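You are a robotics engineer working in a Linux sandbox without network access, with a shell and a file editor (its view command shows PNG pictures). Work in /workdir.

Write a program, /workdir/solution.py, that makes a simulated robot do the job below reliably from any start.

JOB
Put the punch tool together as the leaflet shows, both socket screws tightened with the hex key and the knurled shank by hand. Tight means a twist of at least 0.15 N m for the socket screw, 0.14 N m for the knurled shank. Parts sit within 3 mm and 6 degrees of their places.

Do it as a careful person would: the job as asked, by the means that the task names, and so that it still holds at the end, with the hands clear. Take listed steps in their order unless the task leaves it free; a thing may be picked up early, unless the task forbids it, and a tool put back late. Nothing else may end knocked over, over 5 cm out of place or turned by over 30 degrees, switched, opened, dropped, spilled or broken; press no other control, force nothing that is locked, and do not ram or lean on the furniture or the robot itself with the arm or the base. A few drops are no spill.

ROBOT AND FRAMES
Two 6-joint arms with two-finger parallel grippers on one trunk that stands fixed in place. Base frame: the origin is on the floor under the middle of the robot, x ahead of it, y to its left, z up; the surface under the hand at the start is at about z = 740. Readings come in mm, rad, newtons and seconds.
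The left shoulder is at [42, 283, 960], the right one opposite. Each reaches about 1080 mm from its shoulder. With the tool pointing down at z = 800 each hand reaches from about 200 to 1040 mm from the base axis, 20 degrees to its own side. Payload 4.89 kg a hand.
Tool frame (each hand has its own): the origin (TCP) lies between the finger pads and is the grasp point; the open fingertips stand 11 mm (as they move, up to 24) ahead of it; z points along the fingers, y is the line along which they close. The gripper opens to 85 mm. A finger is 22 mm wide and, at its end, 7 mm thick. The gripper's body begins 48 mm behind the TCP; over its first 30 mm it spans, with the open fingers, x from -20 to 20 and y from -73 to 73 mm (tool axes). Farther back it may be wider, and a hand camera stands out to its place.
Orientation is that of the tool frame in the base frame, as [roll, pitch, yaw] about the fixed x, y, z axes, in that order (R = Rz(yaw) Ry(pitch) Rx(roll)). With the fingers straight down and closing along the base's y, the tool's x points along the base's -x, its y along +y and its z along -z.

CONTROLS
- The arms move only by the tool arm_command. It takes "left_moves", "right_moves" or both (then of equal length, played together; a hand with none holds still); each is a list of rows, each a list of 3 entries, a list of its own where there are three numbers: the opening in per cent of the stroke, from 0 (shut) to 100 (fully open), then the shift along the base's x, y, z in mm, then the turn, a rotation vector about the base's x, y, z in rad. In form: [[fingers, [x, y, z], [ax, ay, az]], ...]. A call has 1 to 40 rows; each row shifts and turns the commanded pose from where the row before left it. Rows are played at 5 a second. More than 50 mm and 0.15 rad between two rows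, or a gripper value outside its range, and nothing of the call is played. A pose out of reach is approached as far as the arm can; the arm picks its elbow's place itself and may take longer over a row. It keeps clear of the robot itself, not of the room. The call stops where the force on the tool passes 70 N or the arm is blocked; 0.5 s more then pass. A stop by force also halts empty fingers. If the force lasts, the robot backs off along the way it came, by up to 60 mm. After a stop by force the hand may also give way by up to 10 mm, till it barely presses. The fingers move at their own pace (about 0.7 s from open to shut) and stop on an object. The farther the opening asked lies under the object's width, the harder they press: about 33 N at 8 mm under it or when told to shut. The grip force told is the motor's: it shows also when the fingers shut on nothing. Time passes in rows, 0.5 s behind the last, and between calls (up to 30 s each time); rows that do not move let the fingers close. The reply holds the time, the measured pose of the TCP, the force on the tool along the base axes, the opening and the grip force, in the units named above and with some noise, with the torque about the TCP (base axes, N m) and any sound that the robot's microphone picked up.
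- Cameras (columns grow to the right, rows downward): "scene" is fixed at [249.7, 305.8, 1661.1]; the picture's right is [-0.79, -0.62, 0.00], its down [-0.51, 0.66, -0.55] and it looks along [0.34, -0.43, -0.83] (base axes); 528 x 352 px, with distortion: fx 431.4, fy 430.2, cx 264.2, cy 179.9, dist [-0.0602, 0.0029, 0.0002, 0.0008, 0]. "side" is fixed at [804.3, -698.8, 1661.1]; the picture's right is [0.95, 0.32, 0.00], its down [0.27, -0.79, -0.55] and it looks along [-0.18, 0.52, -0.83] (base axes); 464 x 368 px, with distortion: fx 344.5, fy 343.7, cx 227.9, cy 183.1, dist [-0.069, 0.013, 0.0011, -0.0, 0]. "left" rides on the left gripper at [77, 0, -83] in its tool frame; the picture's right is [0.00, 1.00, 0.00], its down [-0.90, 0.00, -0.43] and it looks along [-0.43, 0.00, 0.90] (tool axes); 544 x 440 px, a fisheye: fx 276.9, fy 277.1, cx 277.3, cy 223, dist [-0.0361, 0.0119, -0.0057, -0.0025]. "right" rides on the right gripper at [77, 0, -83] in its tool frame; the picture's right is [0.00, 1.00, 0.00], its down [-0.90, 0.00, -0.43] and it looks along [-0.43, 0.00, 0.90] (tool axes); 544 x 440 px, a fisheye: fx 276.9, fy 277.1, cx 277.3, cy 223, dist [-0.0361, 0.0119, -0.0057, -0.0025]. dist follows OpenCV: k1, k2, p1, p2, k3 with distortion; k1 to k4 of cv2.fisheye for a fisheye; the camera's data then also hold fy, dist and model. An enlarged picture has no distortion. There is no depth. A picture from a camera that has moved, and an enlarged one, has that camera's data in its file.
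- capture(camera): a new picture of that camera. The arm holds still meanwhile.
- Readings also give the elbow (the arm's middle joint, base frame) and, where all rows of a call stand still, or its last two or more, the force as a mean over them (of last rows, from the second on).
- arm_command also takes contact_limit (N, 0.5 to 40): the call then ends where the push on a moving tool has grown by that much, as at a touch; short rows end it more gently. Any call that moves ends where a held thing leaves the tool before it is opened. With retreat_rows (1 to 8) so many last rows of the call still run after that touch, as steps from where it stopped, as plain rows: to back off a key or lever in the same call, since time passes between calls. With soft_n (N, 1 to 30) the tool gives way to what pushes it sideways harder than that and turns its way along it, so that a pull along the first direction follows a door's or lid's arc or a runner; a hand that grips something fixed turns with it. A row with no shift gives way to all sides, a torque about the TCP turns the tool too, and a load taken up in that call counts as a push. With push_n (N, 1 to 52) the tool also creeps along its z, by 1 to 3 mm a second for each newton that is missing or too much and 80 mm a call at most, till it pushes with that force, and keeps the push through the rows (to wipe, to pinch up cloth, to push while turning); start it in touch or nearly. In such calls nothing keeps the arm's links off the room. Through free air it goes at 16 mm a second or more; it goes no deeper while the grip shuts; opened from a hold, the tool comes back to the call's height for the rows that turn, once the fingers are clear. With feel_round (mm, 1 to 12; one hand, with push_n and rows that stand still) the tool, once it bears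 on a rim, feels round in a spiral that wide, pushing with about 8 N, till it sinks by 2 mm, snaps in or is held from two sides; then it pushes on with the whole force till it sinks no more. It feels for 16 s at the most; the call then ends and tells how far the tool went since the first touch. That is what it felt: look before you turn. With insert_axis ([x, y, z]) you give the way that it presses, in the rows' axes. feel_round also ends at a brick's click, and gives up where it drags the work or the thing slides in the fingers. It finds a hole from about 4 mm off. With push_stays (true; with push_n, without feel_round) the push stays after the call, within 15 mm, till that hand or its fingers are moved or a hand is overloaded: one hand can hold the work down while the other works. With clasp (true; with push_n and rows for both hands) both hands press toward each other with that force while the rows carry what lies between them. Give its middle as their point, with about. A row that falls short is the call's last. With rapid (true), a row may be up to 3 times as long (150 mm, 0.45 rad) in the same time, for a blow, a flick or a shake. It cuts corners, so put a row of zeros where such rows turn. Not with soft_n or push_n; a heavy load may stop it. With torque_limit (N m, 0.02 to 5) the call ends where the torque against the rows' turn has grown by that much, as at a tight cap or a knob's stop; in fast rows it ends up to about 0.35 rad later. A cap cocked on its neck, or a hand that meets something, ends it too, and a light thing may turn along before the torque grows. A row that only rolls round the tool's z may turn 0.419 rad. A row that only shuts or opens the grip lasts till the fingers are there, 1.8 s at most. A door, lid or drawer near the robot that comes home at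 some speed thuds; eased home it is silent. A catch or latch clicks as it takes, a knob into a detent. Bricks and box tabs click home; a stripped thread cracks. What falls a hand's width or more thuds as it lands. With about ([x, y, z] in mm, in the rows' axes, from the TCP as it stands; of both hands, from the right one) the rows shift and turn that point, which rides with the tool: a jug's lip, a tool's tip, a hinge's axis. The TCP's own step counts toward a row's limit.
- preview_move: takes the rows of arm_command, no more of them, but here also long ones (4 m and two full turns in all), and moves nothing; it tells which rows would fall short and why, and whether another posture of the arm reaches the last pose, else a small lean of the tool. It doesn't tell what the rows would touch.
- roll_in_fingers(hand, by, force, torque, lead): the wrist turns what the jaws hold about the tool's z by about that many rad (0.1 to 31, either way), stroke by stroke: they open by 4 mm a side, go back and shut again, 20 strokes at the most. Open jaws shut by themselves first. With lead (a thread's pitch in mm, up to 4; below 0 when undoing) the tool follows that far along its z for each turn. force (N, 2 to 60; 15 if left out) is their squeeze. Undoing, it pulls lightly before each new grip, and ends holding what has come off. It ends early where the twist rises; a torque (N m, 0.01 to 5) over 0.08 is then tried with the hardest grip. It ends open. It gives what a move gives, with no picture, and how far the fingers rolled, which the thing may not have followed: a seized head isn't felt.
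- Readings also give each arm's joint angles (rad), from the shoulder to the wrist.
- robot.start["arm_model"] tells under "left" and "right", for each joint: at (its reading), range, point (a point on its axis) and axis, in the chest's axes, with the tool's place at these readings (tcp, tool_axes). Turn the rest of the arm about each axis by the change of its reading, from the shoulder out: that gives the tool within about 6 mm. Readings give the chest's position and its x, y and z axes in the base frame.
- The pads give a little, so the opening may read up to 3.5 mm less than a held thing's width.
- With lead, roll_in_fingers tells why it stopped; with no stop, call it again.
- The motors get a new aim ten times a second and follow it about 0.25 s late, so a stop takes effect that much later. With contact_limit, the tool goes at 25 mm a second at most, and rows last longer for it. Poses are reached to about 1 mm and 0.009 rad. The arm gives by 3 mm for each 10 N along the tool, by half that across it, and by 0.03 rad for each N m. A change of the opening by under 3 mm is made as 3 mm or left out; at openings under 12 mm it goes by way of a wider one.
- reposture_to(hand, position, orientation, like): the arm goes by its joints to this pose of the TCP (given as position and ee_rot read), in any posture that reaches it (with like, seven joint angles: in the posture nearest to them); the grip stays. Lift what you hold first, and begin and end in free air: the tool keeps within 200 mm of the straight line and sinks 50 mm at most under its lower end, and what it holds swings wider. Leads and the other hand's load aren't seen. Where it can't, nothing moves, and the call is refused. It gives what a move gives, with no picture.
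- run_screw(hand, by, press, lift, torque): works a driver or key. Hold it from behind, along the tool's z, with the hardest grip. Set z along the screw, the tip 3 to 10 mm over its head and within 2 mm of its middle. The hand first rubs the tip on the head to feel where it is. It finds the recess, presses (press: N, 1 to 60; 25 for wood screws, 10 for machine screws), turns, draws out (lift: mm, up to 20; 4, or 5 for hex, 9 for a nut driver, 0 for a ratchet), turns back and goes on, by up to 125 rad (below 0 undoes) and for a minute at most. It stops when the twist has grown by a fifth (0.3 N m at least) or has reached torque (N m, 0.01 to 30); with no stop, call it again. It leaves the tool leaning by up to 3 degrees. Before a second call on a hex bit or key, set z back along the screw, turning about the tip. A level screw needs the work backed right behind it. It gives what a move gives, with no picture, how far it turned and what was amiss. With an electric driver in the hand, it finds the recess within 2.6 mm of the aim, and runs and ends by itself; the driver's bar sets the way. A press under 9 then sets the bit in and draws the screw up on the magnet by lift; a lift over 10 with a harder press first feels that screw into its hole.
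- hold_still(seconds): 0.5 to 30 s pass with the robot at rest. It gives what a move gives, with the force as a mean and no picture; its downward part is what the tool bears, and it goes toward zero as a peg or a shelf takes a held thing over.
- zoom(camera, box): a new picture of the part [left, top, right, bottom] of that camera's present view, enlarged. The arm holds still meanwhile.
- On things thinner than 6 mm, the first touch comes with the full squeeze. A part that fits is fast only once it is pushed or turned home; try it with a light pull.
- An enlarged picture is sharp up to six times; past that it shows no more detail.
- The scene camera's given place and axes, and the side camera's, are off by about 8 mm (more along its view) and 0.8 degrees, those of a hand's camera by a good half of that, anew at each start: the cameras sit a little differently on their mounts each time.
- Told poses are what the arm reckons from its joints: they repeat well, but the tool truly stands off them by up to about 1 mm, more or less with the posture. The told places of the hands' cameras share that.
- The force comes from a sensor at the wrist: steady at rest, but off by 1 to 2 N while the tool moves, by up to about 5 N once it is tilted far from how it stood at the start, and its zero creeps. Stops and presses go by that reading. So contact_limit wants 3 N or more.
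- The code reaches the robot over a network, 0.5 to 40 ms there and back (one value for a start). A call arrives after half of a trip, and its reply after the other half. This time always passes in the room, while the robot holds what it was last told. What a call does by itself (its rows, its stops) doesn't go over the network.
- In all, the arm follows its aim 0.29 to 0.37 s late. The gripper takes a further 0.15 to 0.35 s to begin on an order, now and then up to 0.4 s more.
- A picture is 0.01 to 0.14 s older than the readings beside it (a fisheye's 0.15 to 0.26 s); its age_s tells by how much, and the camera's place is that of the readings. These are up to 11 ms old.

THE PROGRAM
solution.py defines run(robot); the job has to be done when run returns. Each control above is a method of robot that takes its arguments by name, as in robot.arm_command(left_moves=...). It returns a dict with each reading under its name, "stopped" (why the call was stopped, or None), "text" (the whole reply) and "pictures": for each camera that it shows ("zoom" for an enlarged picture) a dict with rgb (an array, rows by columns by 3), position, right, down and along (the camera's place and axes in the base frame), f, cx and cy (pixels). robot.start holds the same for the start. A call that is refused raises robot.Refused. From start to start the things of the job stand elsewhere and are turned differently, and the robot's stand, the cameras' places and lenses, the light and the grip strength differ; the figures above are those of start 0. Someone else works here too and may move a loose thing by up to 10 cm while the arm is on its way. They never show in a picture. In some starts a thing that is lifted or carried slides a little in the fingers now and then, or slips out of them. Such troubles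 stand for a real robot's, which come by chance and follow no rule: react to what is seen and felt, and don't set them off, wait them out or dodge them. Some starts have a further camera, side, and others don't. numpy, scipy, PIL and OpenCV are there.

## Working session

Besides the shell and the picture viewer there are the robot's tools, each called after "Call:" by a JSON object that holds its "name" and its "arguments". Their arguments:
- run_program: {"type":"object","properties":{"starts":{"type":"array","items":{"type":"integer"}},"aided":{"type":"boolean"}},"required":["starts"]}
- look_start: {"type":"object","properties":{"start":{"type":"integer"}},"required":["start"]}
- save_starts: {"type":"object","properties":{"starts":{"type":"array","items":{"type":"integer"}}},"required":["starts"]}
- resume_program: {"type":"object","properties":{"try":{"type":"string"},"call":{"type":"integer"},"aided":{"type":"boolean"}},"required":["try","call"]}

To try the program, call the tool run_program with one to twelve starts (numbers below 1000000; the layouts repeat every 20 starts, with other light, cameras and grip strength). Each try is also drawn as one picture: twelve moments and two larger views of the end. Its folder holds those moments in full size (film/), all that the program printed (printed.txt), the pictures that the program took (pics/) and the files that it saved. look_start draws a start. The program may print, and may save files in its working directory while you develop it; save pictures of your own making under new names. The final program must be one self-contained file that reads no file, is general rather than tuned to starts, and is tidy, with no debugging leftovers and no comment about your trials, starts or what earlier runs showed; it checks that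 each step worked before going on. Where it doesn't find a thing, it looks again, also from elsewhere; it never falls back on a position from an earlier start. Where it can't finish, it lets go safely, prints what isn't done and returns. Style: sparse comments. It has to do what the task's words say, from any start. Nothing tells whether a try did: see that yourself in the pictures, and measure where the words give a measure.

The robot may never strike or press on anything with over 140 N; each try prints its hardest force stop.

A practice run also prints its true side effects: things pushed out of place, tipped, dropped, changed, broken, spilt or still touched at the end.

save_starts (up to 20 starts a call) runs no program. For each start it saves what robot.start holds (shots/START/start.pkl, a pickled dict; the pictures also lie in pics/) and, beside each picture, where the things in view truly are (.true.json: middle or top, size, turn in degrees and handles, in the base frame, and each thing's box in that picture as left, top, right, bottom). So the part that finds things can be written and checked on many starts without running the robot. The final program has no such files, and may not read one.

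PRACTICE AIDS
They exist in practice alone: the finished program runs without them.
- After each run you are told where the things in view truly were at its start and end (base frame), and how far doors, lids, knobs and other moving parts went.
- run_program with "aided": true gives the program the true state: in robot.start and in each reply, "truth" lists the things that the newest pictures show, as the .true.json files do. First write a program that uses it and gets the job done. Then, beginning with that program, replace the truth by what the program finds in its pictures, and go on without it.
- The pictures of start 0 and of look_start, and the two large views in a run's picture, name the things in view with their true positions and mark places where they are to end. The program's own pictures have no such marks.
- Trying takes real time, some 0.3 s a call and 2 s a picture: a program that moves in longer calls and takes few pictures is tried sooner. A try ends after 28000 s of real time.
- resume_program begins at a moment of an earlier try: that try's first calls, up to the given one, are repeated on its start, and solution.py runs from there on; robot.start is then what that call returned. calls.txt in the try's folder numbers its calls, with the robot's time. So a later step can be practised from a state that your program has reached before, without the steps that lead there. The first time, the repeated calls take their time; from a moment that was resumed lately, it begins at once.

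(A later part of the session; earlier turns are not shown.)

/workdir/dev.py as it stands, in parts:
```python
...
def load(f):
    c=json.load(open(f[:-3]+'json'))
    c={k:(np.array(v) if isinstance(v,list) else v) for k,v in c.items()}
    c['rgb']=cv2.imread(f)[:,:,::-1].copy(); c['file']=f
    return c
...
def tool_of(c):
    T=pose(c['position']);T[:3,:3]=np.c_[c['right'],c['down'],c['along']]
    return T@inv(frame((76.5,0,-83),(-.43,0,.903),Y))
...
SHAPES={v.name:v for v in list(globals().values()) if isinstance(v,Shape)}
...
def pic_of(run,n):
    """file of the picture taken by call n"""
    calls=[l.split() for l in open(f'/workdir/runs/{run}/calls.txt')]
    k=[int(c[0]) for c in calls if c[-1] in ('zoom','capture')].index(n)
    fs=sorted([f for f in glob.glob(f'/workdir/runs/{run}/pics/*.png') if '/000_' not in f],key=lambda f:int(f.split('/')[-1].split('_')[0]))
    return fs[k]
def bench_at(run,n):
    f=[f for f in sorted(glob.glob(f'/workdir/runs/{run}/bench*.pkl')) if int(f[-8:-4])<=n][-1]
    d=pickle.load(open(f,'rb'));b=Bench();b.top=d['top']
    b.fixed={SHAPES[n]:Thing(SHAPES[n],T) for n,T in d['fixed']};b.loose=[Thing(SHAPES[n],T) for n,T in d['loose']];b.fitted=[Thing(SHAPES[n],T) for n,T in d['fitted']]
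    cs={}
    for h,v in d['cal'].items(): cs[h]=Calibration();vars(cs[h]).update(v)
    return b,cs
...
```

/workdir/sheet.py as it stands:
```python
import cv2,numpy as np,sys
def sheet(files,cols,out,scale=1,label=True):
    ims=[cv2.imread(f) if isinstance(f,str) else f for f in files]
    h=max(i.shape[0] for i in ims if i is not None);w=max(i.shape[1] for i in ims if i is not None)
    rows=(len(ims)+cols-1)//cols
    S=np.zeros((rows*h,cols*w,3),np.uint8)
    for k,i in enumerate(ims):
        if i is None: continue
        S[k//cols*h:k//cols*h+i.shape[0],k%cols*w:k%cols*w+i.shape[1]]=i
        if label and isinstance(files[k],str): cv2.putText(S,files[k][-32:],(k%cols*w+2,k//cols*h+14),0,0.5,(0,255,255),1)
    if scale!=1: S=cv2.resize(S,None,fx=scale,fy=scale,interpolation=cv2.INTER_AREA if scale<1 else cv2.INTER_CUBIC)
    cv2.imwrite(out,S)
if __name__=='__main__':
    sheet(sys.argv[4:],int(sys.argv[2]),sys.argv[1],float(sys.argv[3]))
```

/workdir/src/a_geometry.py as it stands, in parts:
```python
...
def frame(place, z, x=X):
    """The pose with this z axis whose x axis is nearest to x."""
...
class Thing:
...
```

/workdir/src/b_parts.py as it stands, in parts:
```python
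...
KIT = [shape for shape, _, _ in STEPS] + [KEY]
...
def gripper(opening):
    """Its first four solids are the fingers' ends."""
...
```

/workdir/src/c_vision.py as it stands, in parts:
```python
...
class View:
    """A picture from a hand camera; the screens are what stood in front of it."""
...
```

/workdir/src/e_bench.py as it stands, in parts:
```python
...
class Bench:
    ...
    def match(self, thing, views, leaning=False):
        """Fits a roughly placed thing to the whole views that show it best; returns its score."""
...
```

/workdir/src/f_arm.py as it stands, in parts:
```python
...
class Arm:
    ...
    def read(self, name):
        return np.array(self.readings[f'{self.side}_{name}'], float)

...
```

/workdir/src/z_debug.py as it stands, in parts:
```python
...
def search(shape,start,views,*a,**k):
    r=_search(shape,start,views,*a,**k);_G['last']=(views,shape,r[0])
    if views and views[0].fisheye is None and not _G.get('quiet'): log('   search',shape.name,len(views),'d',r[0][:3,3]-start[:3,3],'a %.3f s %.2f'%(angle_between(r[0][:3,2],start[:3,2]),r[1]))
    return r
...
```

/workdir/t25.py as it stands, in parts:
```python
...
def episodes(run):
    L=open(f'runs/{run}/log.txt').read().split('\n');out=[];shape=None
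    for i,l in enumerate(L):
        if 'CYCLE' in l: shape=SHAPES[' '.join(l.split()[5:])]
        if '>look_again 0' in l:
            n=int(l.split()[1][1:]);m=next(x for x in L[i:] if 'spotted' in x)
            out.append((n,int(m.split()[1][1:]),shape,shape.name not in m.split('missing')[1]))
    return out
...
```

View /workdir/runs/029_start154/film.png

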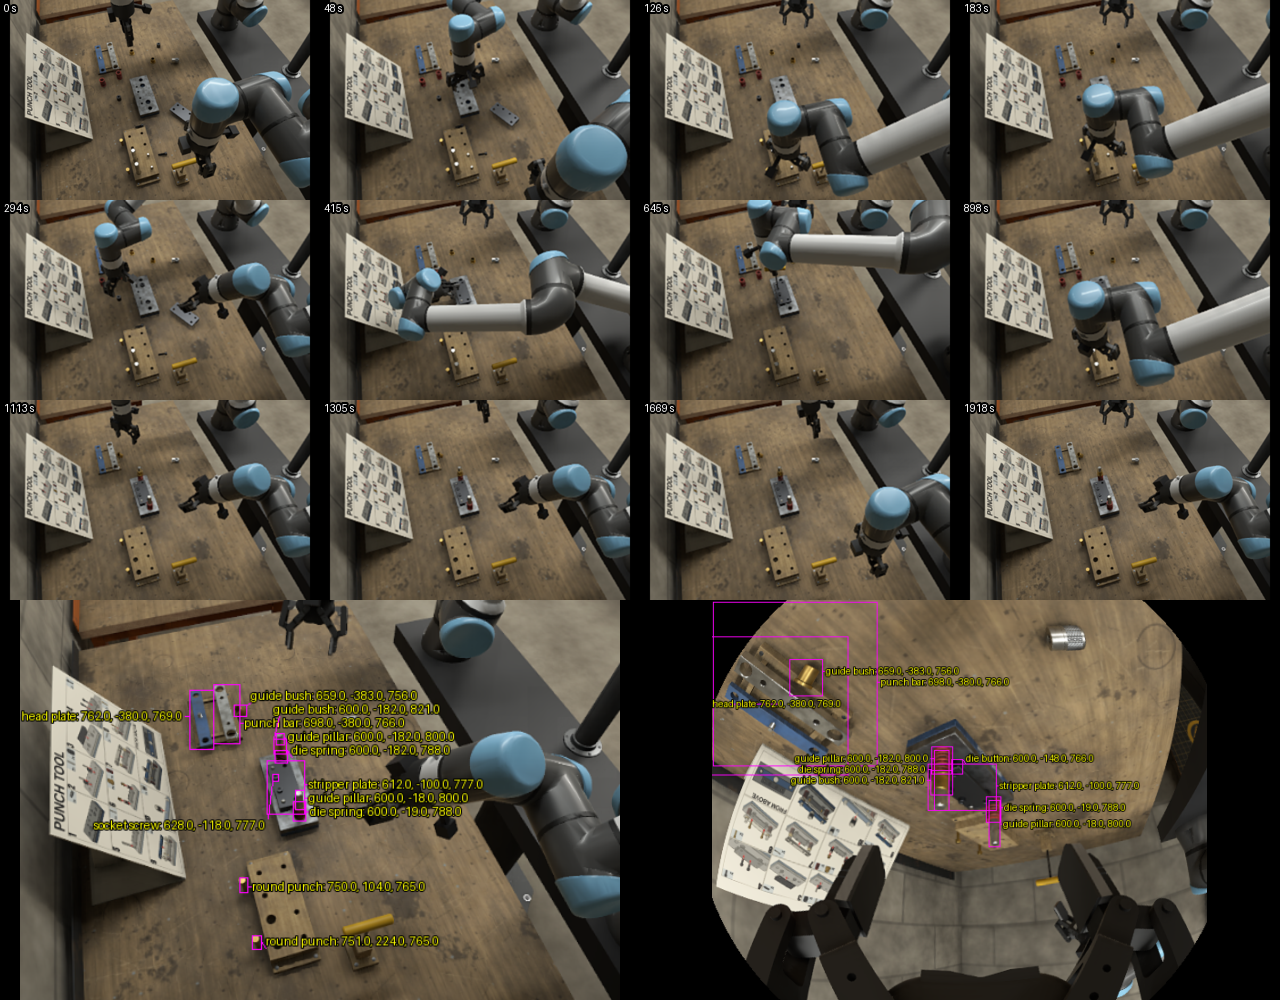

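```bash
cd /workdir && ls runs/029_start154/o05[5-9]* runs/029_start154/o06* runs/029_start154/*.pkl; python3 sheet.py /tmp/s.png 1 1 runs/029_start154/o0558* runs/029_start154/o0595*; cat src/c_vision.py src/d_survey.py; cat dev.py t26.py
```

```text
runs/029_start154/bench0046.pkl
runs/029_start154/bench0554.pkl
runs/029_start154/bench0590.pkl
runs/029_start154/bench0627.pkl
runs/029_start154/bench0664.pkl
runs/029_start154/bench0701.pkl
runs/029_start154/bench0733.pkl
runs/029_start154/bench0765.pkl
runs/029_start154/bench0797.pkl
runs/029_start154/bench0834.pkl
runs/029_start154/bench0866.pkl
runs/029_start154/o0558_exam_guide_bush.jpg
runs/029_start154/o0595_exam_guide_bush.jpg
runs/029_start154/o0632_exam_guide_bush.jpg
runs/029_start154/o0669_exam_guide_bush.jpg


# ---------------------------------------------------------------- pictures

VIVID = ('gold', 'red')
MOUNT_SPREAD = [4, 4, 7, 0.012, 0.012, 0.012]


def sample(image, pixels):
    flat = pixels.reshape(-1, pixels.shape[-2], 2).astype(np.float32)
    values = cv2.remap(image, flat, None, cv2.INTER_LINEAR)
    return values.reshape(pixels.shape[:-1] + image.shape[2:])


def blur(image, sigma):
    return cv2.GaussianBlur(image, (0, 0), sigma)


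def doubled(normals):
    """Directions at twice their angle, so that light-to-dark equals dark-to-light."""
    a, b = normals[..., 0], normals[..., 1]
    return np.stack([a * a - b * b, 2 * a * b], -1)


def chroma(image):
    """Red over green and green over blue, as logarithms: shadows hardly change them."""
    return -np.diff(np.log(image.astype(np.float32) + 5), axis=-1)


def edge_field(rgb, sigma):
    """At each pixel the edge's direction (doubled) times a strength that saturates at 1."""
    image = blur(rgb.astype(np.float32), sigma)
    level = 8 * (blur(image, 8) + 15)
    mix = np.float32([[1 / 3, 1 / 3, 1 / 3], [0.9, 0, -0.9], [0.4, -0.8, 0.4]])
    gx, gy = (cv2.transform(cv2.Sobel(image, -1, *d) / level, mix) for d in ((1, 0), (0, 1)))
    xx, yy, xy = (gx * gx).sum(2), (gy * gy).sum(2), (gx * gy).sum(2)
    size = np.sqrt(xx + yy)
    return np.dstack([xx - yy, 2 * xy]) / (size * (size + 0.025) + 4e-4)[..., None]


def tint(colour, off_wood):
    """From 0 to 1, how well a chroma, taken relative to the bench's wood, suits a colour."""
    a, b = off_wood[..., 0], off_wood[..., 1]
    rules = {'grey': lambda: np.minimum(-(a + b) / 0.28 - 0.15, 3.5 + (a + b) / 0.25),
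             'blue': lambda: -(a + b) / 0.4 - 1.4,
             'red': lambda: (a - np.maximum(b, 0)) / 0.3 - 0.2,
             'gold': lambda: b / 0.3 - 0.25,
             'wood': lambda: 1.5 - abs(a + b) / 0.15}
    return np.clip(rules[colour](), 0, 1)


class Calibration:
    """What is measured about one hand: its camera's offset, its own, and how wood looks to it."""

    def __init__(self):
        self.mount, self.bias, self.wood = np.zeros(6), np.zeros(3), None


class View:
    """A picture from a hand camera; the screens are what stood in front of it."""

    def __init__(self, picture, calibration, screens=()):
        self.rgb = np.asarray(picture['rgb'])
        self.told = pose(picture['position'])
        axes = np.c_[picture['right'], picture['down'], picture['along']]
        self.told[:3, :3] = Rotation.from_matrix(axes).as_matrix()
        self.focal = np.array([picture['f'], picture.get('fy', picture['f'])], float)
        self.centre = np.array([picture['cx'], picture['cy']], float)
        self.fisheye = picture['dist'] if picture.get('model') == 'fisheye' else None
        self.calibration, self.screens, self.fields = calibration, list(screens), {}

    @property
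    def camera(self):
        return pose(self.calibration.bias) @ self.told @ pose(*self.calibration.mount.reshape(2, 3))

    @property
    def eye(self):
        return self.camera[:3, 3]

    def project(self, points):
        p = apply(inv(self.camera), points)
        if self.fisheye is None:
            return p[..., :2] / np.maximum(p[..., 2:], 1) * self.focal + self.centre
        r = norm(p[..., :2], axis=-1, keepdims=True) + 1e-9
        t = np.minimum(np.arctan2(r, p[..., 2:]), 1.4)
        bent = t * np.polyval([*self.fisheye[::-1], 1], t * t)
        return p[..., :2] / r * bent * self.focal + self.centre

    def scale(self, point):
        """Pixels for each mm at that point."""
        side = unit(np.cross(point - self.eye, self.camera[:3, 1]))
        return norm(self.project(point + side) - self.project(point))

    def shows(self, points, others=()):
        pixels = self.project(points)
        seen = ((pixels > 3) & (pixels < np.array(self.rgb.shape[1::-1]) - 4)).all(-1)
        along = 1 + np.linspace(0, 1, 60)[:, None] ** 1.3 * (norm(self.eye - points, axis=1)[:, None, None] - 45)
        rays = points[:, None] + unit(self.eye - points)[:, None] * along
        middle, width = rays.mean(0), norm(points - points.mean(0), axis=1).max() + 3
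        for shape, at in itertools.chain(self.screens, others):
            back = inv(at)
            if shape.bounds.distance(apply(back, middle)).min() < width:
                near = shape.distance(apply(back, middle)) < width
                seen &= shape.distance(apply(back, rays[:, near]), hollow=True).min(1, initial=1) > -0.3
        return seen

    def covered(self, things, rim):
        mask = np.zeros(self.rgb.shape[:2], np.uint8)
        for shape, at in things:
            for skin in shape.skins:
                sight = apply(inv(self.camera) @ at, skin)
                points = apply(at, skin[sight[:, 2] > np.maximum(25, 0.5 * norm(sight, axis=1))])
                if len(points):
                    hull = cv2.convexHull(np.round(self.project(points)).astype(np.int32))
                    cv2.polylines(cv2.fillConvexPoly(mask, hull, 1), [hull], True, 1, rim)
        return mask > 0

    def uncovered(self, things=()):
        """For a whole view: 1 where it shows neither the gripper nor any of the things."""
        free = np.zeros(self.rgb.shape[:2], np.float32)
        cv2.circle(free, tuple(self.centre.astype(int).tolist()), int(0.9 * self.focal[0]), 1, -1)
        if things:
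            colour = chroma(self.rgb) - self.calibration.wood
            vivid = cv2.dilate(blur(sum(tint(c, colour) for c in VIVID), 1), np.ones((15, 15))) > 0.85
            free *= vivid | ~self.covered(things, 3)
            free *= ~self.covered([t for t in things if t.shape.colour in VIVID], 3)
        return free * ~self.covered(self.screens, 11)

    def field(self, sigma=0.0):
        """The edge field, smoothed by sigma pixels."""
        if 0 not in self.fields:
            self.fields[0] = edge_field(self.rgb, 1.0 if self.fisheye is None else 0.6)
        key = round(2 * sigma) / 2
        if key not in self.fields:
            self.fields[key] = blur(self.fields[0], key)
        return self.fields[key]

    def near(self, radius):
        """For each of eight directions, the clearest edge within about that many pixels."""
        key = 'near', int(np.clip(radius, 0, 20))
        if key not in self.fields:
            turns = np.arange(8) * PI / 4
            along = self.field() @ np.float32([np.cos(turns), np.sin(turns)])
            along = np.maximum(2 * along - norm(self.field(), axis=2, keepdims=True), 0)
            widened = cv2.dilate((255 * along).astype(np.uint8), np.ones((2 * key[1] + 1,) * 2))
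            self.fields[key] = blur(widened, 0.3 + key[1] / 2)
        return self.fields[key]

    def edges(self, shape, at, others):
        """The shape's edges that show: points and tangents in its own frame, and weights."""
        local, tangents, weights = shape.outline(apply(inv(at), self.eye))
        seen = self.shows(apply(at, local), others) if len(local) else []
        return local[seen], tangents[seen], weights[seen]

    def support(self, poses, local, tangents, weights, radius):
        """For each pose, the weight of those edges that have a match within the radius."""
        some = slice(None, None, len(local) // 110 + 1)
        pixels, ahead = (self.project(p[some] @ poses[:, :3, :3].transpose(0, 2, 1) + poses[:, None, :3, 3])
                         for p in (local, local + 0.1 * tangents))
        du, dv = np.moveaxis(ahead - pixels, -1, 0)
        direction = np.round(np.arctan2(-du, dv) * 8 / PI).astype(int) % 8
        cells = np.clip(np.round(pixels), 0, np.array(self.rgb.shape[1::-1]) - 1).astype(int)
        inside = (abs(cells - pixels) < 1).all(-1)
        return (self.near(radius)[cells[..., 1], cells[..., 0], direction] * inside) @ weights[some] * some.step / 255

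    def trace(self, shape, at, others=()):
        """The shape's edges that show: points in its own frame, pixels, normals and weights."""
        local, tangents, weights = self.edges(shape, at, others)
        pixels = self.project(apply(at, local))
        along = unit(self.project(apply(at, local + 0.1 * tangents)) - pixels)
        return local, pixels, along[:, ::-1] * [1, -1], weights


def nearest_edges(view, pixels, normals, reach):
    """How far along each normal the best edge lies, and how clear it is."""
    step = max(0.5, reach / 10)
    offsets = np.arange(-20, 21) * step
    field = sample(view.field(step / 2 if step > 1 else 0), pixels[:, None] + normals[:, None] * offsets[:, None])
    answer = np.maximum((field * doubled(normals)[:, None]).sum(-1), 0)
    a, b, c = answer[:, :-2], answer[:, 1:-1], answer[:, 2:]
    worth = b * (b >= a) * (b > c) * np.exp(-0.5 * (offsets[1:-1] / reach) ** 2)
    best = np.arange(len(pixels)), worth.argmax(1)
    fine = (a[best] - c[best]) / (2 * (a[best] - 2 * b[best] + c[best]) - 1e-9)
    return offsets[1:-1][best[1]] + step * np.clip(fine, -1, 1), worth[best]


def refine(shape, start, views, spread, reach=2.0, others=(), axes=None, mount=None, slack=0.25):
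    """Fits a pose to the edges in the views; returns it with the share of edges that agree.

    spread holds the expected error of start along and about the given axes. With mount,
    the camera's offset is fitted too, in place."""
    axes = pose(apply(start, shape.middle)) if axes is None else axes
    inner = inv(axes) @ start
    origin = np.zeros(6) if mount is None else mount.copy()
    sigma = np.r_[spread, [] if mount is None else MOUNT_SPREAD]
    n = len(sigma)
    q = np.zeros(n + 2 * len(views))
    scales = [v.scale(apply(start, shape.middle)) for v in views]

    def posed(q):
        d = q[:n] * sigma
        if mount is not None:
            mount[:] = origin + d[6:]
        return axes @ pose(d[:3], d[3:6]) @ inner

    score = 0.0
    for stage in np.geomspace(reach, 0.35, 3 if reach < 3 else 5):
        traces = [v.trace(shape, posed(q), others) for v in views]
        for _ in range(4):
            H, g, agree, total = np.eye(len(q)), -q.copy(), 0.0, 10.0
            for k, (view, scale, (local, _, normals, weights)) in enumerate(zip(views, scales, traces)):
                if len(local) < 5:
                    continue
                own = slice(n + 2 * k, n + 2 * k + 2)
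                J = np.zeros((len(local), len(q)))
                nudged = [view.project(apply(posed(q + 1e-3 * e), local)) for e in np.eye(len(q))[:n]]
                pixels = view.project(apply(posed(q), local))
                J[:, :n] = ((np.array(nudged) - pixels) * normals).sum(-1).T / (1e-3 * scale)
                J[:, own] = normals * slack
                width = max(stage * scale, 1.2)
                gap, clear = nearest_edges(view, pixels + q[own] * slack * scale, normals, width)
                w = weights * clear * min(1.0, 60 / weights.sum()) / (0.8 * width / scale) ** 2
                H += J.T @ (J * w[:, None])
                g += J.T @ (w * gap / scale)
                agree, total = agree + weights @ clear, total + weights.sum()
            q += np.linalg.solve(H, g)
            score = agree / total
    return posed(q), score


def search(shape, start, views, spread, others=(), axes=None, slack=0.25):
    """As refine, but first tries thousands of poses, so that start may be far off."""
    axes = pose(apply(start, shape.middle)) if axes is None else axes
    random = np.random.default_rng(0)
    kept, best = np.zeros((1, 6)), start
    for jitter, width, keep in ((1.2, 1.3, 60), (0.4, 0.8, 20), (0.15, 0.5, 10), (0.06, 0.3, 1)):
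        tried = np.vstack([kept, random.choice(kept, 2500) + jitter * random.normal(size=(2500, 6))])
        moves = np.tile(pose(), (len(tried), 1, 1))
        moves[:, :3, 3] = (tried * spread)[:, :3]
        moves[:, :3, :3] = Rotation.from_rotvec((tried * spread)[:, 3:]).as_matrix()
        poses = axes @ moves @ inv(axes) @ start
        scores = -0.002 * (tried ** 2).sum(1)
        for view in views:
            local, tangents, weights = view.edges(shape, best, others)
            radius = width * max(1, spread[0] / 5) * view.scale(apply(best, shape.middle))
            scores += view.support(poses, local, tangents, weights, radius) / (weights.sum() + 20) / len(views)
        kept, best = tried[np.argsort(-scores)[:keep]], poses[scores.argmax()]
    return refine(shape, best, views, spread, 1.0, others, axes, slack=slack)


def align(shape, rough, views, mount):
    """Fits the pose of a large thing together with the camera's offset, which is changed in place."""
    dots, sigma = Thing(shape, pose()).dots, np.r_[10, 10, 3, 0.06, MOUNT_SPREAD]
    seen = [v.project(apply(search(shape, rough, [v], [9, 9, 4, 0.005, 0.005, 0.04])[0], dots)) for v in views]

    def posed(q):
        mount[:] = (q * sigma)[4:]
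        return rough @ pose(q[:3] * sigma[:3], Z * q[3] * sigma[3])

    def misfit(q):
        points = apply(posed(q), dots)
        return np.r_[q, np.ravel([v.project(points) - pixels for v, pixels in zip(views, seen)]) / 8]

    start = posed(least_squares(misfit, np.zeros(10), loss='soft_l1').x)
    return refine(shape, start, views, [8, 8, 5, 0.002, 0.002, 0.03], 4, mount=mount)


def anchor(view, things, point, screens, reach):
    """Shifts the view until the things, above all those near the point, show where they are; returns the score."""
    found = []
    for shape, at in things:
        local, pixels, normals, weights = view.trace(shape, at, [t for t in things + screens if t.at is not at])
        found.append((pixels, doubled(normals), weights / (1 + (norm(apply(at, local) - point, axis=1) / 25) ** 2)))
    pixels, directions, weights = (np.concatenate(v) for v in zip(*found))
    if len(pixels) < 20:
        return 0.0
    grid = np.moveaxis(np.indices((17, 17)) - 8, 0, -1).reshape(-1, 2)
    for step in np.array([reach / 8, 0.09]) * view.scale(point):
        field = sample(view.field(max(1.0, 0.7 * step)), pixels + step * grid[:, None])
        scores = (field * directions).sum(-1) @ weights / weights.sum()
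        view.centre += step * grid[scores.argmax()]
    return scores.max()


def wood_in(views):
    """The chroma of the bench, which fills most of these whole views."""
    values = np.vstack([chroma(blur(v.rgb, 1))[v.uncovered() > 0][::7] for v in views])
    warmth = values.sum(1)
    return np.median(values[warmth > np.percentile(warmth, 80) - 0.2], 0)


class Survey:
    """Joins whole views into maps of level planes, without the known things, and finds shapes in them."""

    def __init__(self, views, cell, known=()):
        self.views, self.cell, self.maps = views, cell, {}
        self.free = [v.uncovered(known) for v in views]

    def flatten(self, view, free, grid, height):
        """The cells that the view covers, its weighted layers there, and last the weight."""
        eye = view.eye
        low, high = ((eye[:2] + side * 1.3 * (eye[2] - height) - grid[0, 0]) / self.cell for side in (-1, 1))
        part = tuple(slice(int(np.clip(a, 0, n - 9)), int(np.clip(b, 9, n))) for a, b, n in zip(low, high, grid.shape))
        spots = grid[part]
        pixels = view.project(np.dstack([spots, np.full(spots.shape[:2], height)]))
        slant = norm(spots - eye[:2], axis=2) / (eye[2] - height)
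        weight = np.float32(np.maximum(2 * blur(sample(free, pixels), 2) - 1, 0) / (0.3 + slant ** 2) ** 2)
        rgb = sample(blur(view.rgb, self.cell / 3.5), pixels)
        weight[rgb[..., 1] > 235] *= 0.1
        layers = np.dstack([edge_field(rgb, 0.5), chroma(rgb) - view.calibration.wood, np.ones_like(weight)])
        return part, layers * weight[..., None]

    def at(self, height, within):
        """On a level plane: the cells' places, the edge field, the chroma relative to wood, and what is seen."""
        key = 2 * round(height / 2), within.tobytes()
        if key not in self.maps:
            low, high = within.min((0, 1)) - 60, within.max((0, 1)) + 60
            grid = np.moveaxis(np.mgrid[low[0]:high[0]:self.cell, low[1]:high[1]:self.cell], 0, -1)
            total = np.zeros(grid.shape[:2] + (5,), np.float32)
            for view, free in zip(self.views, self.free):
                part, layers = self.flatten(view, free, grid, key[0])
                total[part] += layers
            self.maps = {key: [grid, *np.split(total / (total[..., 4:] + 0.01), [2, 4], -1)]}
        return self.maps[key]

    def top(self, within):
        """The outline of the bench's top, 25 mm in from its edges."""
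        grid, _, colour, seen = self.at(TABLE, within)
        wood = (tint('wood', colour) * seen[..., 0] > 0.7).astype(np.uint8)
        wood = cv2.erode(cv2.medianBlur(wood, 5), np.ones((int(50 / self.cell) | 1,) * 2))
        _, labels, sizes, _ = cv2.connectedComponentsWithStats(wood)
        return cv2.convexHull(grid[labels == 1 + sizes[1:, cv2.CC_STAT_AREA].argmax()].astype(np.float32))

    def template(self, shape, rest, half):
        """The shape from straight above: its edges, its body against its surround, and their height."""
        back = inv(rest)
        points, tangents, weights = shape.outline(apply(back, Z * 1e5))
        points, tangents = apply(rest, points), unit((tangents @ rest[:3, :3].T)[:, :2])
        spots = (np.moveaxis(np.indices((2 * half + 1,) * 2), 0, -1) - half) * self.cell
        top = points[:, 2].max()
        body = np.min([shape.distance(apply(back, np.dstack([spots, np.full(spots.shape[:2], z)])), not shape.round)
                       for z in top - np.arange(0.5, 20, 2)], 0) < 0
        ring = (cv2.dilate(body.astype(np.uint8), np.ones((int(13 / self.cell) | 1,) * 2)) > 0) & ~body
        lying = shape.round and abs(rest[2, 2]) < 0.7
        weights = weights * (lying | (points[:, 2] > top - 14))
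        height = apply(rest, shape.middle)[2] if lying else weights @ points[:, 2] / weights.sum()
        contrast = np.float32(body / body.sum() - 0.7 * ring / ring.sum())
        return points[:, :2], tangents, weights / weights.sum(), contrast, height

    def find(self, shape, rest, within, count=1, span=2 * PI):
        """The likeliest (score, thing) of a shape that rests so, anywhere within an outline."""
        rest = pose(-apply(rest, shape.middle) * (X + Y)) @ rest
        reach = norm(apply(rest, shape.skin)[:, :2], axis=1).max()
        half = int(reach / self.cell) + 6
        points, tangents, weights, body, height = self.template(shape, rest, half)
        grid, field, colour, _ = self.at(height, within)
        layers = np.dstack([blur(field, 0.8), tint(shape.colour, colour) if shape.colour else 0 * field[..., 0]])
        layers = cv2.copyMakeBorder(layers, *[half] * 4, cv2.BORDER_CONSTANT)
        best, best_yaw = np.zeros((2, *grid.shape[:2]))
        standing = shape.round and abs(rest[2, 2]) > 0.99
        for yaw in [0] if standing else steps(-span / 2, span / 2, 2.5 * self.cell / reach):
            R = pose(turn=Z * yaw)[:2, :2]
            kernel = np.zeros(body.shape + (3,), np.float32)
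            i, j = np.round(points @ R.T / self.cell + half).astype(int).T
            np.add.at(kernel[..., :2], (i, j), doubled(tangents @ R.T) * [1, -1] * weights[:, None])
            kernel[..., 2] = cv2.warpAffine(body, cv2.getRotationMatrix2D((half, half), np.degrees(yaw), 1), body.shape)
            score = cv2.matchTemplate(layers, kernel, cv2.TM_CCORR)
            best_yaw[score > best] = yaw
            best = np.maximum(best, score)
        best *= cv2.fillConvexPoly(0 * best, ((within - grid[0, 0]) / self.cell)[..., ::-1].astype(np.int32), 1)
        found = []
        for _ in range(count):
            cell = np.unravel_index(best.argmax(), best.shape)
            found.append((best[cell], Thing(shape, pose((*grid[cell], 0), Z * best_yaw[cell]) @ rest)))
            cv2.circle(best, (int(cell[1]), int(cell[0])), int(max(0.7 * reach, 12) / self.cell), -1, -1)
        return found


def grounded(shape, turn, floor):
    at = pose(turn=turn) @ pose(-shape.middle)
    return raised(at, floor - apply(at, shape.skin)[:, 2].min())


def resting(shape, floor=TABLE):
    """The ways in which a part can rest on a level surface, over the origin: upright, lying, upside down, aslant."""
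    if shape.round:
        first, last = shape.solids[0], shape.solids[-1]
        span = last.low if last.radius > first.radius else last.high - first.high * (first is not last)
        turns = Y * (PI / 2 - np.arctan2(last.radius - first.radius, span)), Y * PI
    else:
        turns = TUMBLES[shape]
    return [grounded(shape, turn, floor) for turn in (0 * Z, *turns)]
import json,glob,cv2,pickle,sys,time,numpy as np
from sheet import sheet
np.set_printoptions(precision=2,suppress=True,linewidth=170)
for _f in sorted(glob.glob('/workdir/src/[a-y]_*.py')): exec(compile(open(_f).read(),_f,'exec'))
def load(f):
    c=json.load(open(f[:-3]+'json'))
    c={k:(np.array(v) if isinstance(v,list) else v) for k,v in c.items()}
    c['rgb']=cv2.imread(f)[:,:,::-1].copy(); c['file']=f
    return c
def truth(s):
    seen={}
    for f in glob.glob(f'/workdir/shots/{s%20}/pics/*.true.json'):
        for t in json.load(open(f))['things']:
            t.pop('box',None); seen[(t['name'],tuple(t['centre']))]=t
    return [seen[k] for k in sorted(seen)]
def overlay(v,items,crop=True,size=400,gamma=0.75):
    us=[v.trace(s,T,())[1] for s,T in items];U=np.vstack(us)
    if crop and len(U):
        c=(U.max(0)+U.min(0))/2;w=(U.max(0)-U.min(0)).max()*1.2+20
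    else: c=np.array(v.rgb.shape[1::-1])/2;w=v.rgb.shape[1]
    k=size/w;M=np.array([[k,0,size/2-k*c[0]],[0,k,size/2-k*c[1]]])
    im=cv2.warpAffine((255*(v.rgb[:,:,::-1]/255.)**gamma).astype(np.uint8),M,(size,size),flags=cv2.INTER_CUBIC)
    for u in U@M[:,:2].T+M[:,2]:
        i,j=np.round(u).astype(int)
        if 0<=i<size and 0<=j<size: im[j,i]=(0,255,0)
    return im
def show(T): return '%s z%s x%s'%(T[:3,3].round(2),np.array2string(T[:3,2],precision=3),np.array2string(T[:3,0],precision=3))
def raw_score(s,T,vs):
    a=b=0
    for v in vs:
        l,u,n,w=v.trace(s,T,())
        a+=w@(sample(v.field(1),u)*doubled(n)).sum(-1);b+=w.sum()
    return a/b
def dims(make,d0,T,vs,spread,reach=4,rng=(2,.8,.4)):
    d=np.array(d0,float)
    T,s=refine(make(*d),T,vs,spread,reach)
    for r in rng:
        for i in range(len(d)):
            c=[d+np.eye(len(d))[i]*e for e in np.linspace(-r,r,17) if d[i]+e>0.01 or d0[i]<=0]
            d=max(c,key=lambda e:raw_score(make(*e),T,vs))
        T,s=refine(make(*d),T,vs,spread,r)
    print(make(*d).name,d,show(T),round(s,2))
    return make(*d),T
def tool_of(c):
    T=pose(c['position']);T[:3,:3]=np.c_[c['right'],c['down'],c['along']]
    return T@inv(frame((76.5,0,-83),(-.43,0,.903),Y))
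def cal(m):
    c=Calibration();c.mount=m;return c
def survey_views(s):
    d=f'/workdir/runs/007_start{s}';dw=[t['centre'] for t in truth(s) if t['name']=='dowel pin']
    B=np.array([dw[0][0]-57,min(v[1] for v in dw)-290,740.])
    fs=sorted(glob.glob(d+'/pics/*zoom.png'));M={}
    for k,h in ((0,'right'),(4,'left')):
        m=np.zeros(6);T,_=refine(BASE,pose(B),[View(load(f),cal(m)) for f in fs[k:k+4]],[8,8,5,.002,.002,.03],6,mount=m);M[h]=cal(m);M[h].bias=B-T[:3,3];T0=pose(B)
    vs=[]
    for f in [f for f in sorted(glob.glob(d+'/pics/*.png')) if '000_' not in f][:12]:
        c=load(f);vs.append(View(c,M['left' if 'left' in f else 'right'],[(gripper(85),tool_of(c))]))
    for c in M.values(): c.wood=wood_in([v for v in vs if v.calibration is c])
    return vs,T0
SHAPES={v.name:v for v in list(globals().values()) if isinstance(v,Shape)}
def bench_of(s):
    f,l,top=pickle.load(open(s if isinstance(s,str) else f'/tmp/bench{s}.pkl','rb'));b=Bench();b.top=top
    b.fixed={SHAPES[n]:Thing(SHAPES[n],T) for n,T in f};b.loose=[Thing(SHAPES[n],T) for n,T in l];return b
def pic_of(run,n):
    """file of the picture taken by call n"""
    calls=[l.split() for l in open(f'/workdir/runs/{run}/calls.txt')]
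    k=[int(c[0]) for c in calls if c[-1] in ('zoom','capture')].index(n)
    fs=sorted([f for f in glob.glob(f'/workdir/runs/{run}/pics/*.png') if '/000_' not in f],key=lambda f:int(f.split('/')[-1].split('_')[0]))
    return fs[k]
def bench_at(run,n):
    f=[f for f in sorted(glob.glob(f'/workdir/runs/{run}/bench*.pkl')) if int(f[-8:-4])<=n][-1]
    d=pickle.load(open(f,'rb'));b=Bench();b.top=d['top']
    b.fixed={SHAPES[n]:Thing(SHAPES[n],T) for n,T in d['fixed']};b.loose=[Thing(SHAPES[n],T) for n,T in d['loose']];b.fitted=[Thing(SHAPES[n],T) for n,T in d['fitted']]
    cs={}
    for h,v in d['cal'].items(): cs[h]=Calibration();vars(cs[h]).update(v)
    return b,cs
def survey_of(run):
    b,cs=bench_at(run,int(sorted(glob.glob(f'/workdir/runs/{run}/bench*.pkl'))[0][-8:-4]))
    fs=sorted([f for f in glob.glob(f'/workdir/runs/{run}/pics/*t.png') if '/000_' not in f],key=lambda f:int(f.split('/')[-1].split('_')[0]))[2:14]
    vs=[]
    for f in fs:
        c=load(f);vs.append(View(c,cs['left' if 'left' in f else 'right'],[Thing(gripper(85),tool_of(c))]))
    return vs,b
def captures(run,a,b_):
    b,cs=bench_at(run,max(b_,60))
    calls=[l.split() for l in open(f'/workdir/runs/{run}/calls.txt')];out={}
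    for k in [int(c[0]) for c in calls if c[-1]=='capture' and a<=int(c[0])<=b_]:
        f=pic_of(run,k);c=load(f);out[k]=View(c,cs['left' if 'left' in f else 'right'],[Thing(gripper(85),tool_of(c))])
    return out
exec(open('/workdir/dev.py').read())
import re
cv2.setNumThreads(1)
class R:
    start=pickle.load(open('shots/15/start.pkl','rb'))
def job_at(run,n):
    j=Job(R());j.bench,_=bench_at(run,n);return j
def topmap(b,f,extra=()):
    im=np.full((900,1500,3),255,np.uint8)
    P=lambda p:np.int32(np.c_[700-p[:,1],1100-p[:,0]])
    cv2.polylines(im,[P(b.top[:,0])],True,(0,120,200),1)
    for t in b.things()+list(extra):
        for s in t.shape.skins: cv2.polylines(im,[cv2.convexHull(P(apply(t.at,s)))],True,(0,0,255) if t in extra else (0,0,0),1)
    for x in range(300,1100,100): cv2.putText(im,str(x),(5,1100-x),0,.5,(0,0,0))
    for y in range(-700,700,100): cv2.putText(im,str(y),(690-y,890),0,.5,(0,0,0))
    cv2.imwrite(f,im)
if __name__=='__main__':
    j=job_at('026_start115',129);b=j.bench
    t=b.first_choice(HEAD);print(show(t.at))
    for d,tool,w in grasps(t):
        print(d,[round(b.room(tool,o,t),2) for o in (w,w+4,w+14)],[j.reaches(a,tool) for a in j.arms],[(x.shape.name,round(x.gap(apply(tool,gripper(w).skin)),1)) for x in b.things(t) if x.gap(apply(tool,gripper(w).skin))<10])
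    topmap(b,'/tmp/m.png')
```

View /tmp/s.png

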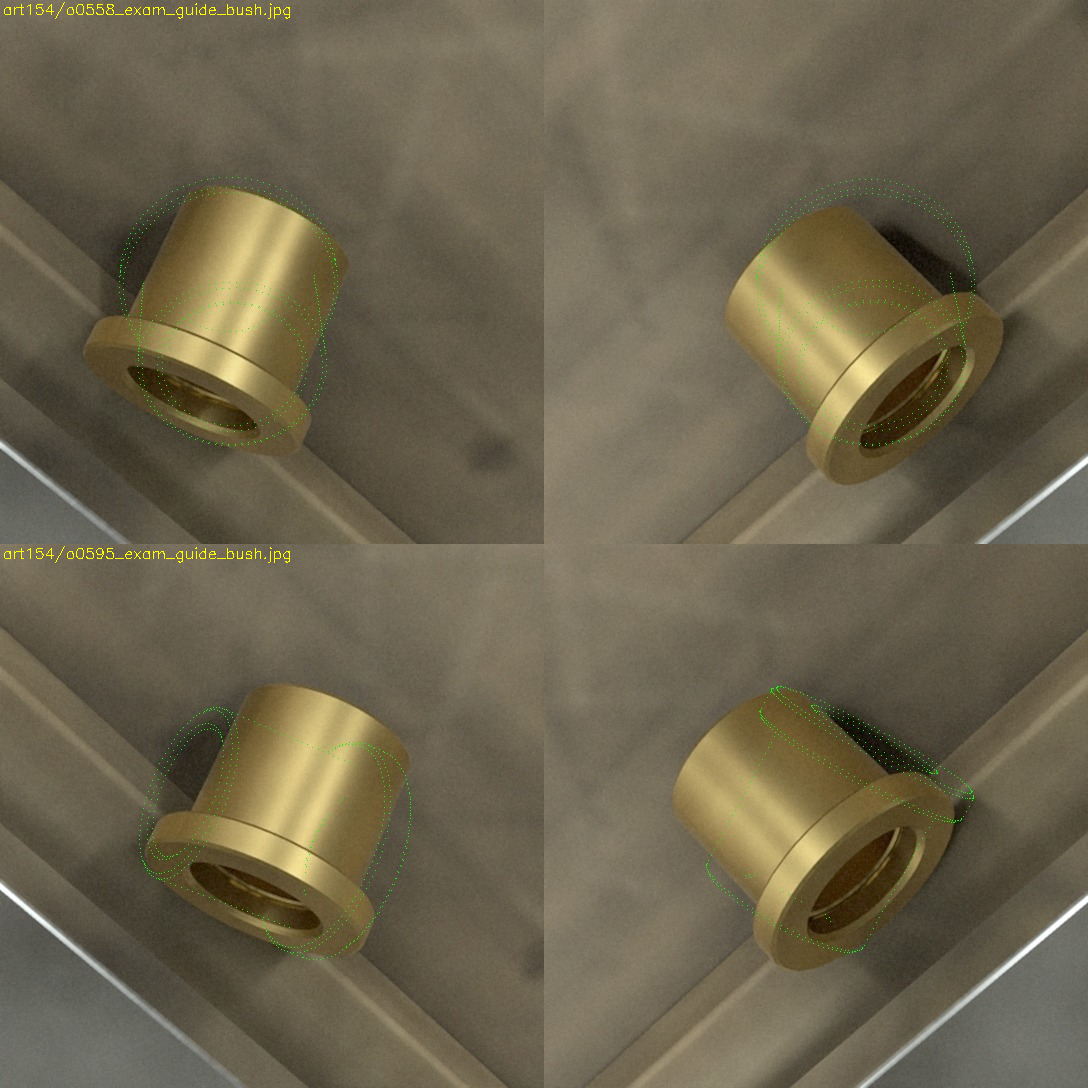

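```bash
cd /workdir && ls t2*.py && grep -l rivals t*.py; cat t24.py | head -60; sed -n 552,560p runs/029_start154/calls.txt
```

```text
t2.py
t20.py
t21.py
t22.py
t23.py
t24.py
t25.py
t26.py
t27.py
t28.py
t29.py
exec(open('/workdir/dev.py').read())
class R:
    start=pickle.load(open('/workdir/shots/18/start.pkl','rb'));Refused=Exception
j=Job(R());j.bench,_=bench_at('024_start118',520)
def put(a,T):
    q=a.posture(T);a.readings[a.side+'_joint angles']=q;a.readings[a.side+'_position']=T[:3,3];return q
print('arm_for / reach with tilt')
for y in range(-700,551,50):
    row=[]
    for x in range(220,461,30):
        t=Thing(SPRING,pose((x,y,TABLE)));a=j.arm_for(t.middle);near=j.arms[int(y<-120)]
        row.append(a.side[0]+('+' if j.plan_grasp(a,t) else '-')+('+' if j.plan_grasp(near,t) else '-'))
    print('%5d'%y,*row)
for P in ((430,450,1020),(520,450,1020),(600,450,1050),(650,400,1100),(560,470,1100)):
    out=[]
    for a,o in (j.arms,j.arms[::-1]):
        put(o,downward((P[0],P[1]*o.sign,P[2])))
        for p in ((318,359),(260,300),(300,430),(350,420)):
            out.append(min(j.apart(a,q) for T in (downward((p[0],p[1]*o.sign,z),yaw) for z in (780,900) for yaw in (-1,0,1)) for q in [a.posture(T)] if q is not None))
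    print(P,np.round(out))
552 1112.7 s capture
553 1116.8 s arm_command
554 1116.8 s capture
555 1129.3 s arm_command
556 1129.3 s zoom
557 1133.6 s arm_command
558 1133.6 s zoom
559 1142.6 s arm_command
560 1142.6 s capture
```

```bash
cd /workdir && cat > t30.py <<'E'
exec(open('/workdir/dev.py').read())
import re
cv2.setNumThreads(1)
def cases(pat):
    for f in sorted(glob.glob(f'runs/{pat}*/log.txt')):
        run=f.split('/')[1]
        for l in open(f):
            m=re.match(r' *\d+ #(\d+) +guess <(.*?) \[(.*?)\] z\[(.*?)\]> (\w+) (.*)',l)
            if m: yield run,int(m[1]),m[2],np.array(m[3].split(),float),np.array(m[4].split(),float),m[5],[float(x) for x in m[6].split()]
def setup(run,n,name,p,z):
    b,cs=bench_at(run,n)
    calls={int(l.split()[0]):l.split()[-1] for l in open(f'runs/{run}/calls.txt')}
    ks=[k for k in range(n-4,n+1) if calls.get(k)=='zoom'][-2:]
    vs=[]
    log=open(f'runs/{run}/log.txt').read()
    side={'l':'left','r':'right'}[re.search(r'#%d +\. (\w)'%(ks[-1]-1),log)[1]]
    for k in ks:
        c=load(pic_of(run,k));vs.append(View(c,cs[side],[Thing(gripper(85),tool_of(c))]))
    t=Thing(SHAPES[name],frame(p,z))
    b.loose=[u for u in b.loose if u.shape is not t.shape and KIT.index(u.shape)>KIT.index(t.shape)]+[t]
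    return b,t,vs
if __name__=='__main__':
    for c in cases('02[5-9]'):
        if c[5]=='False' or c[6][0]<.4 or max(c[6])>c[6][0]+.04: print(*c)
E
python3 t30.py | cut -c1-150
```

```text
025_start103 185 stripper plate [ 429.2 -132.5  739.9] [0. 0. 1.] True [0.37, 0.44, 0.37]
025_start103 204 stripper plate [ 430.9 -120.3  739.6] [-0. -0.  1.] True [0.37, 0.45, 0.37]
025_start103 223 stripper plate [ 433.7 -108.9  739.6] [-0. -0.  1.] True [0.38, 0.44, 0.38]
025_start103 243 stripper plate [429.7 -98.5 739.6] [-0. -0.  1.] True [0.36, 0.5, 0.37]
025_start103 288 stripper plate [424.3 -78.7 739.6] [-0. -0.  1.] True [0.39, 0.5, 0.4]
025_start103 308 stripper plate [419.5 -67.  739.6] [-0. -0.  1.] True [0.32, 0.51, 0.34]
025_start103 447 punch bar [ 710.7 -279.2  760.1] [-0.  0.  1.] True [0.41, 0.57, 0.57]
025_start105 169 stripper plate [385.8 -43.1 739.8] [-0. -0.  1.] True [0.37, 0.5, 0.38]
025_start105 188 stripper plate [377.6 -46.7 739.7] [ 0. -0.  1.] True [0.36, 0.5, 0.38]
025_start105 207 stripper plate [368.8 -47.2 739.7] [ 0. -0.  1.] True [0.37, 0.5, 0.37]
025_start105 226 stripper plate [360.2 -54.1 739.7] [-0. -0.  1.] True [0.35, 0.47, 0.39]
025_start105 334 hex key [521.1 239.1 753.5] [0. 0. 1.] False [0.16, 0.18, 0.18]
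025_start105 419 punch bar [ 686.7 -346.4  760. ] [0. 0. 1.] True [0.42, 0.61, 0.6]
025_start115 169 stripper plate [404.7 -64.  739.7] [-0. -0.  1.] True [0.36, 0.44, 0.35]
025_start115 188 stripper plate [397.1 -64.3 739.8] [-0. -0.  1.] True [0.34, 0.44, 0.35]
025_start115 207 stripper plate [393.4 -63.8 739.8] [-0. -0.  1.] True [0.36, 0.44, 0.34]
025_start115 253 hex key [517.5 241.7 754.3] [-0.  0.  1.] False [0.16, 0.12, 0.12]
025_start115 368 punch bar [ 714.2 -325.7  760.1] [-0.  0.  1.] True [0.48, 0.61, 0.6]
026_start103 98 head plate [232.  127.9 759.9] [ 0.89  0.   -0.46] True [0.19, 0.51, 0.5]
026_start103 767 hex key [569.8 289.4 753.6] [0. 0. 1.] False [0.2, 0.2, 0.26]
026_start103 949 punch bar [ 651.8 -306.4  740.3] [-0. -0.  1.] True [0.41, 0.58, 0.58]
026_start104 647 stripper plate [489.  123.3 764.6] [ 1.   -0.09 -0.  ] True [0.44, 0.52, 0.44]
026_start104 722 stripper plate [ 831.4 -263.2  763.5] [-0.47  0.88  0.04] True [0.34, 0.35, 0.35]
026_start104 741 stripper plate [ 825.6 -271.3  756.2] [-0.38  0.92 -0.1 ] True [0.32, 0.35, 0.21]
026_start104 760 stripper plate [ 866.6 -271.9  759.9] [-0.62  0.74 -0.25] True [0.34, 0.36, 0.3]
026_start104 779 stripper plate [ 889.1 -303.1  761. ] [-0.62  0.74 -0.25] False [0.29, 0.34, 0.33]
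026_start104 816 stripper plate [ 911.5 -285.7  761.1] [-0.63  0.75 -0.2 ] False [0.27, 0.34, 0.22]
026_start104 824 stripper plate [ 882.4 -310.4  764. ] [-0.63  0.76 -0.16] True [0.39, 0.33, 0.36]
026_start104 843 stripper plate [ 900.7 -295.7  765. ] [-0.63  0.76 -0.15] True [0.36, 0.35, 0.39]
026_start104 877 stripper plate [ 838.7 -294.2  767.3] [ 0.63 -0.75 -0.19] True [0.18, 0.4, 0.31]
026_start104 897 stripper plate [ 908.6 -331.5  771. ] [-0.75  0.61 -0.25] False [0.23, 0.31, 0.27]
026_start104 946 stripper plate [ 921.3 -324.8  767.9] [-0.77  0.62 -0.14] True [0.28, 0.43, 0.3]
026_start104 958 stripper plate [ 943.4 -304.2  761.4] [ 0.76 -0.64 -0.06] False [0.0]
026_start104 987 stripper plate [ 912.8 -375.1  768.2] [-0.64  0.53 -0.55] False [0.21, 0.36, 0.34]
026_start104 995 stripper plate [ 935.3 -369.4  762.3] [-0.75  0.64 -0.19] True [0.29, 0.41, 0.17]
026_start115 368 head plate [780.6 -81.5 750.8] [ 0.99 -0.07 -0.11] False [0.0]
026_start115 395 head plate [789.3 -78.5 746.8] [ 0.86 -0.06  0.5 ] False [0.0]
026_start115 420 head plate [785.  -82.5 751.5] [ 0.91 -0.06  0.41] False [0.0]
026_start115 447 head plate [794.9 -84.1 750.8] [-0.86  0.06 -0.5 ] False [0.0]
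026_start115 570 stripper plate [477.  110.7 739.8] [-0. -0.  1.] True [0.35, 0.57, 0.46]
026_start117 211 head plate [ 961.9 -332.5  755.9] [-0.7  -0.15 -0.69] False [0.0]
026_start117 236 head plate [ 953.9 -335.7  757.6] [-0.83 -0.17 -0.52] False [0.0]
026_start117 261 head plate [ 949.2 -333.9  752.2] [0.85 0.18 0.5 ] False [0.0]
026_start117 286 head plate [ 949.9 -335.3  752. ] [0.84 0.17 0.52] False [0.0]
026_start117 335 head plate [ 957.7 -336.3  761.5] [-0.6  -0.13 -0.79] False [0.0]
026_start117 482 stripper plate [408.4 296.2 739.9] [-0. -0.  1.] True [0.41, 0.64, 0.53]
026_start117 780 punch bar [ 623.  -377.5  759.8] [-0.  0.  1.] True [0.44, 0.62, 0.62]
027_start107 104 head plate [450.9  10.  752.1] [ 0.51 -0.51  0.7 ] True [0.27, 0.68, 0.68]
027_start107 223 head plate [448.6   2.1 751.5] [0.69 0.19 0.7 ] True [0.22, 0.66, 0.66]
027_start107 283 punch bar [ 654.6 -364.5  759.6] [0. 0. 1.] True [0.44, 0.6, 0.59]
027_start107 353 hex key [ 536.5 -284.4  740. ] [-0. -0.  1.] False [0.04, 0.23, 0.27]
027_start107 365 hex key [726.5 -88.8 740.7] [-0.58 -0.81  0.06] True [0.35, 0.36, 0.21]
027_start107 509 hex key [ 546.2 -274.4  740.1] [-0. -0.  1.] False [0.05, 0.13, 0.12]
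027_start107 560 hex key [ 546.2 -274.3  739.9] [-0. -0.  1.] False [0.04, 0.2, 0.16]
027_start107 626 hex key [ 545.  -274.4  739.7] [-0.  0.  1.] False [0.07, 0.19, 0.12]
027_start107 727 hex key [ 533.7 -274.4  741.5] [ 0.99 -0.03  0.11] True [0.49, 0.68, 0.35]
027_start109 104 head plate [ 450.6 -130.4  752.2] [ 0.51 -0.51  0.7 ] True [0.29, 0.69, 0.69]
027_start109 198 head plate [ 448.4 -137.4  751.2] [0.69 0.19 0.7 ] True [0.23, 0.65, 0.65]
027_start109 296 punch bar [ 637.7 -425.6  759.8] [ 0. -0.  1.] True [0.34, 0.51, 0.44]
028_start120 219 socket screw [661.8 -33.3 741.4] [ 0.61 -0.77  0.19] True [0.5, 0.54, 0.55, 0.34]
028_start133 51 dowel pin [712.  238.6 754.4] [0.01 0.02 1.  ] False [0.36, 0.25, 0.35, 0.6]
028_start134 483 guide pillar [576.1 -56.1 772.7] [ 0.   -1.    0.01] False [0.29, 0.3, 0.28]
028_start134 579 guide pillar [712.7 233.7 753.9] [ 0. -0.  1.] False [0.1, 0.53, 0.53]
028_start134 772 round punch [ 580.4 -395.1  738.5] [ 0.01 -0.02  1.  ] False [0.05, 0.06, 0.06]
028_start139 691 knurled shank [ 510.6 -350.9  737.5] [-0.02 -0.04  1.  ] True [0.23, 0.42, 0.43]
029_start150 717 knurled shank [ 950.3 -301.6  762.1] [ 0.9   0.13 -0.41] False [0.0]
029_start150 744 knurled shank [ 950.2 -301.6  761.9] [ 0.93  0.1  -0.36] False [0.0]
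029_start154 558 guide bush [ 652.  -381.3  739.1] [-0.03  0.    1.  ] False [0.22, 0.34, 0.34]
029_start154 595 guide bush [ 657.2 -371.1  751.2] [ 0.31 -0.94  0.1 ] False [0.24, 0.39, 0.36]
029_start154 632 guide bush [ 670.5 -381.3  752.2] [ 0.01 -0.04  1.  ] False [0.24, 0.37, 0.34]
029_start154 669 guide bush [ 663.3 -382.3  763.2] [-0.04  0.01 -1.  ] False [0.24, 0.32, 0.31]
029_start154 802 guide bush [ 766.6 -460.6  782. ] [-0.86  0.01 -0.5 ] False [0.24, 0.27, 0.26]
029_start154 871 guide bush [563.  325.4 761.8] [ 0.11 -0.99  0.03] False [0.27, 0.27, 0.28]
029_start157 518 die spring [639.5 -47.3 739.8] [0.01 0.01 1.  ] False [0.03, 0.07, 0.09]
029_start159 710 knurled shank [ 535.1 -339.4  753.6] [-0.87 -0.45 -0.19] True [0.29, 0.45, 0.46]
```

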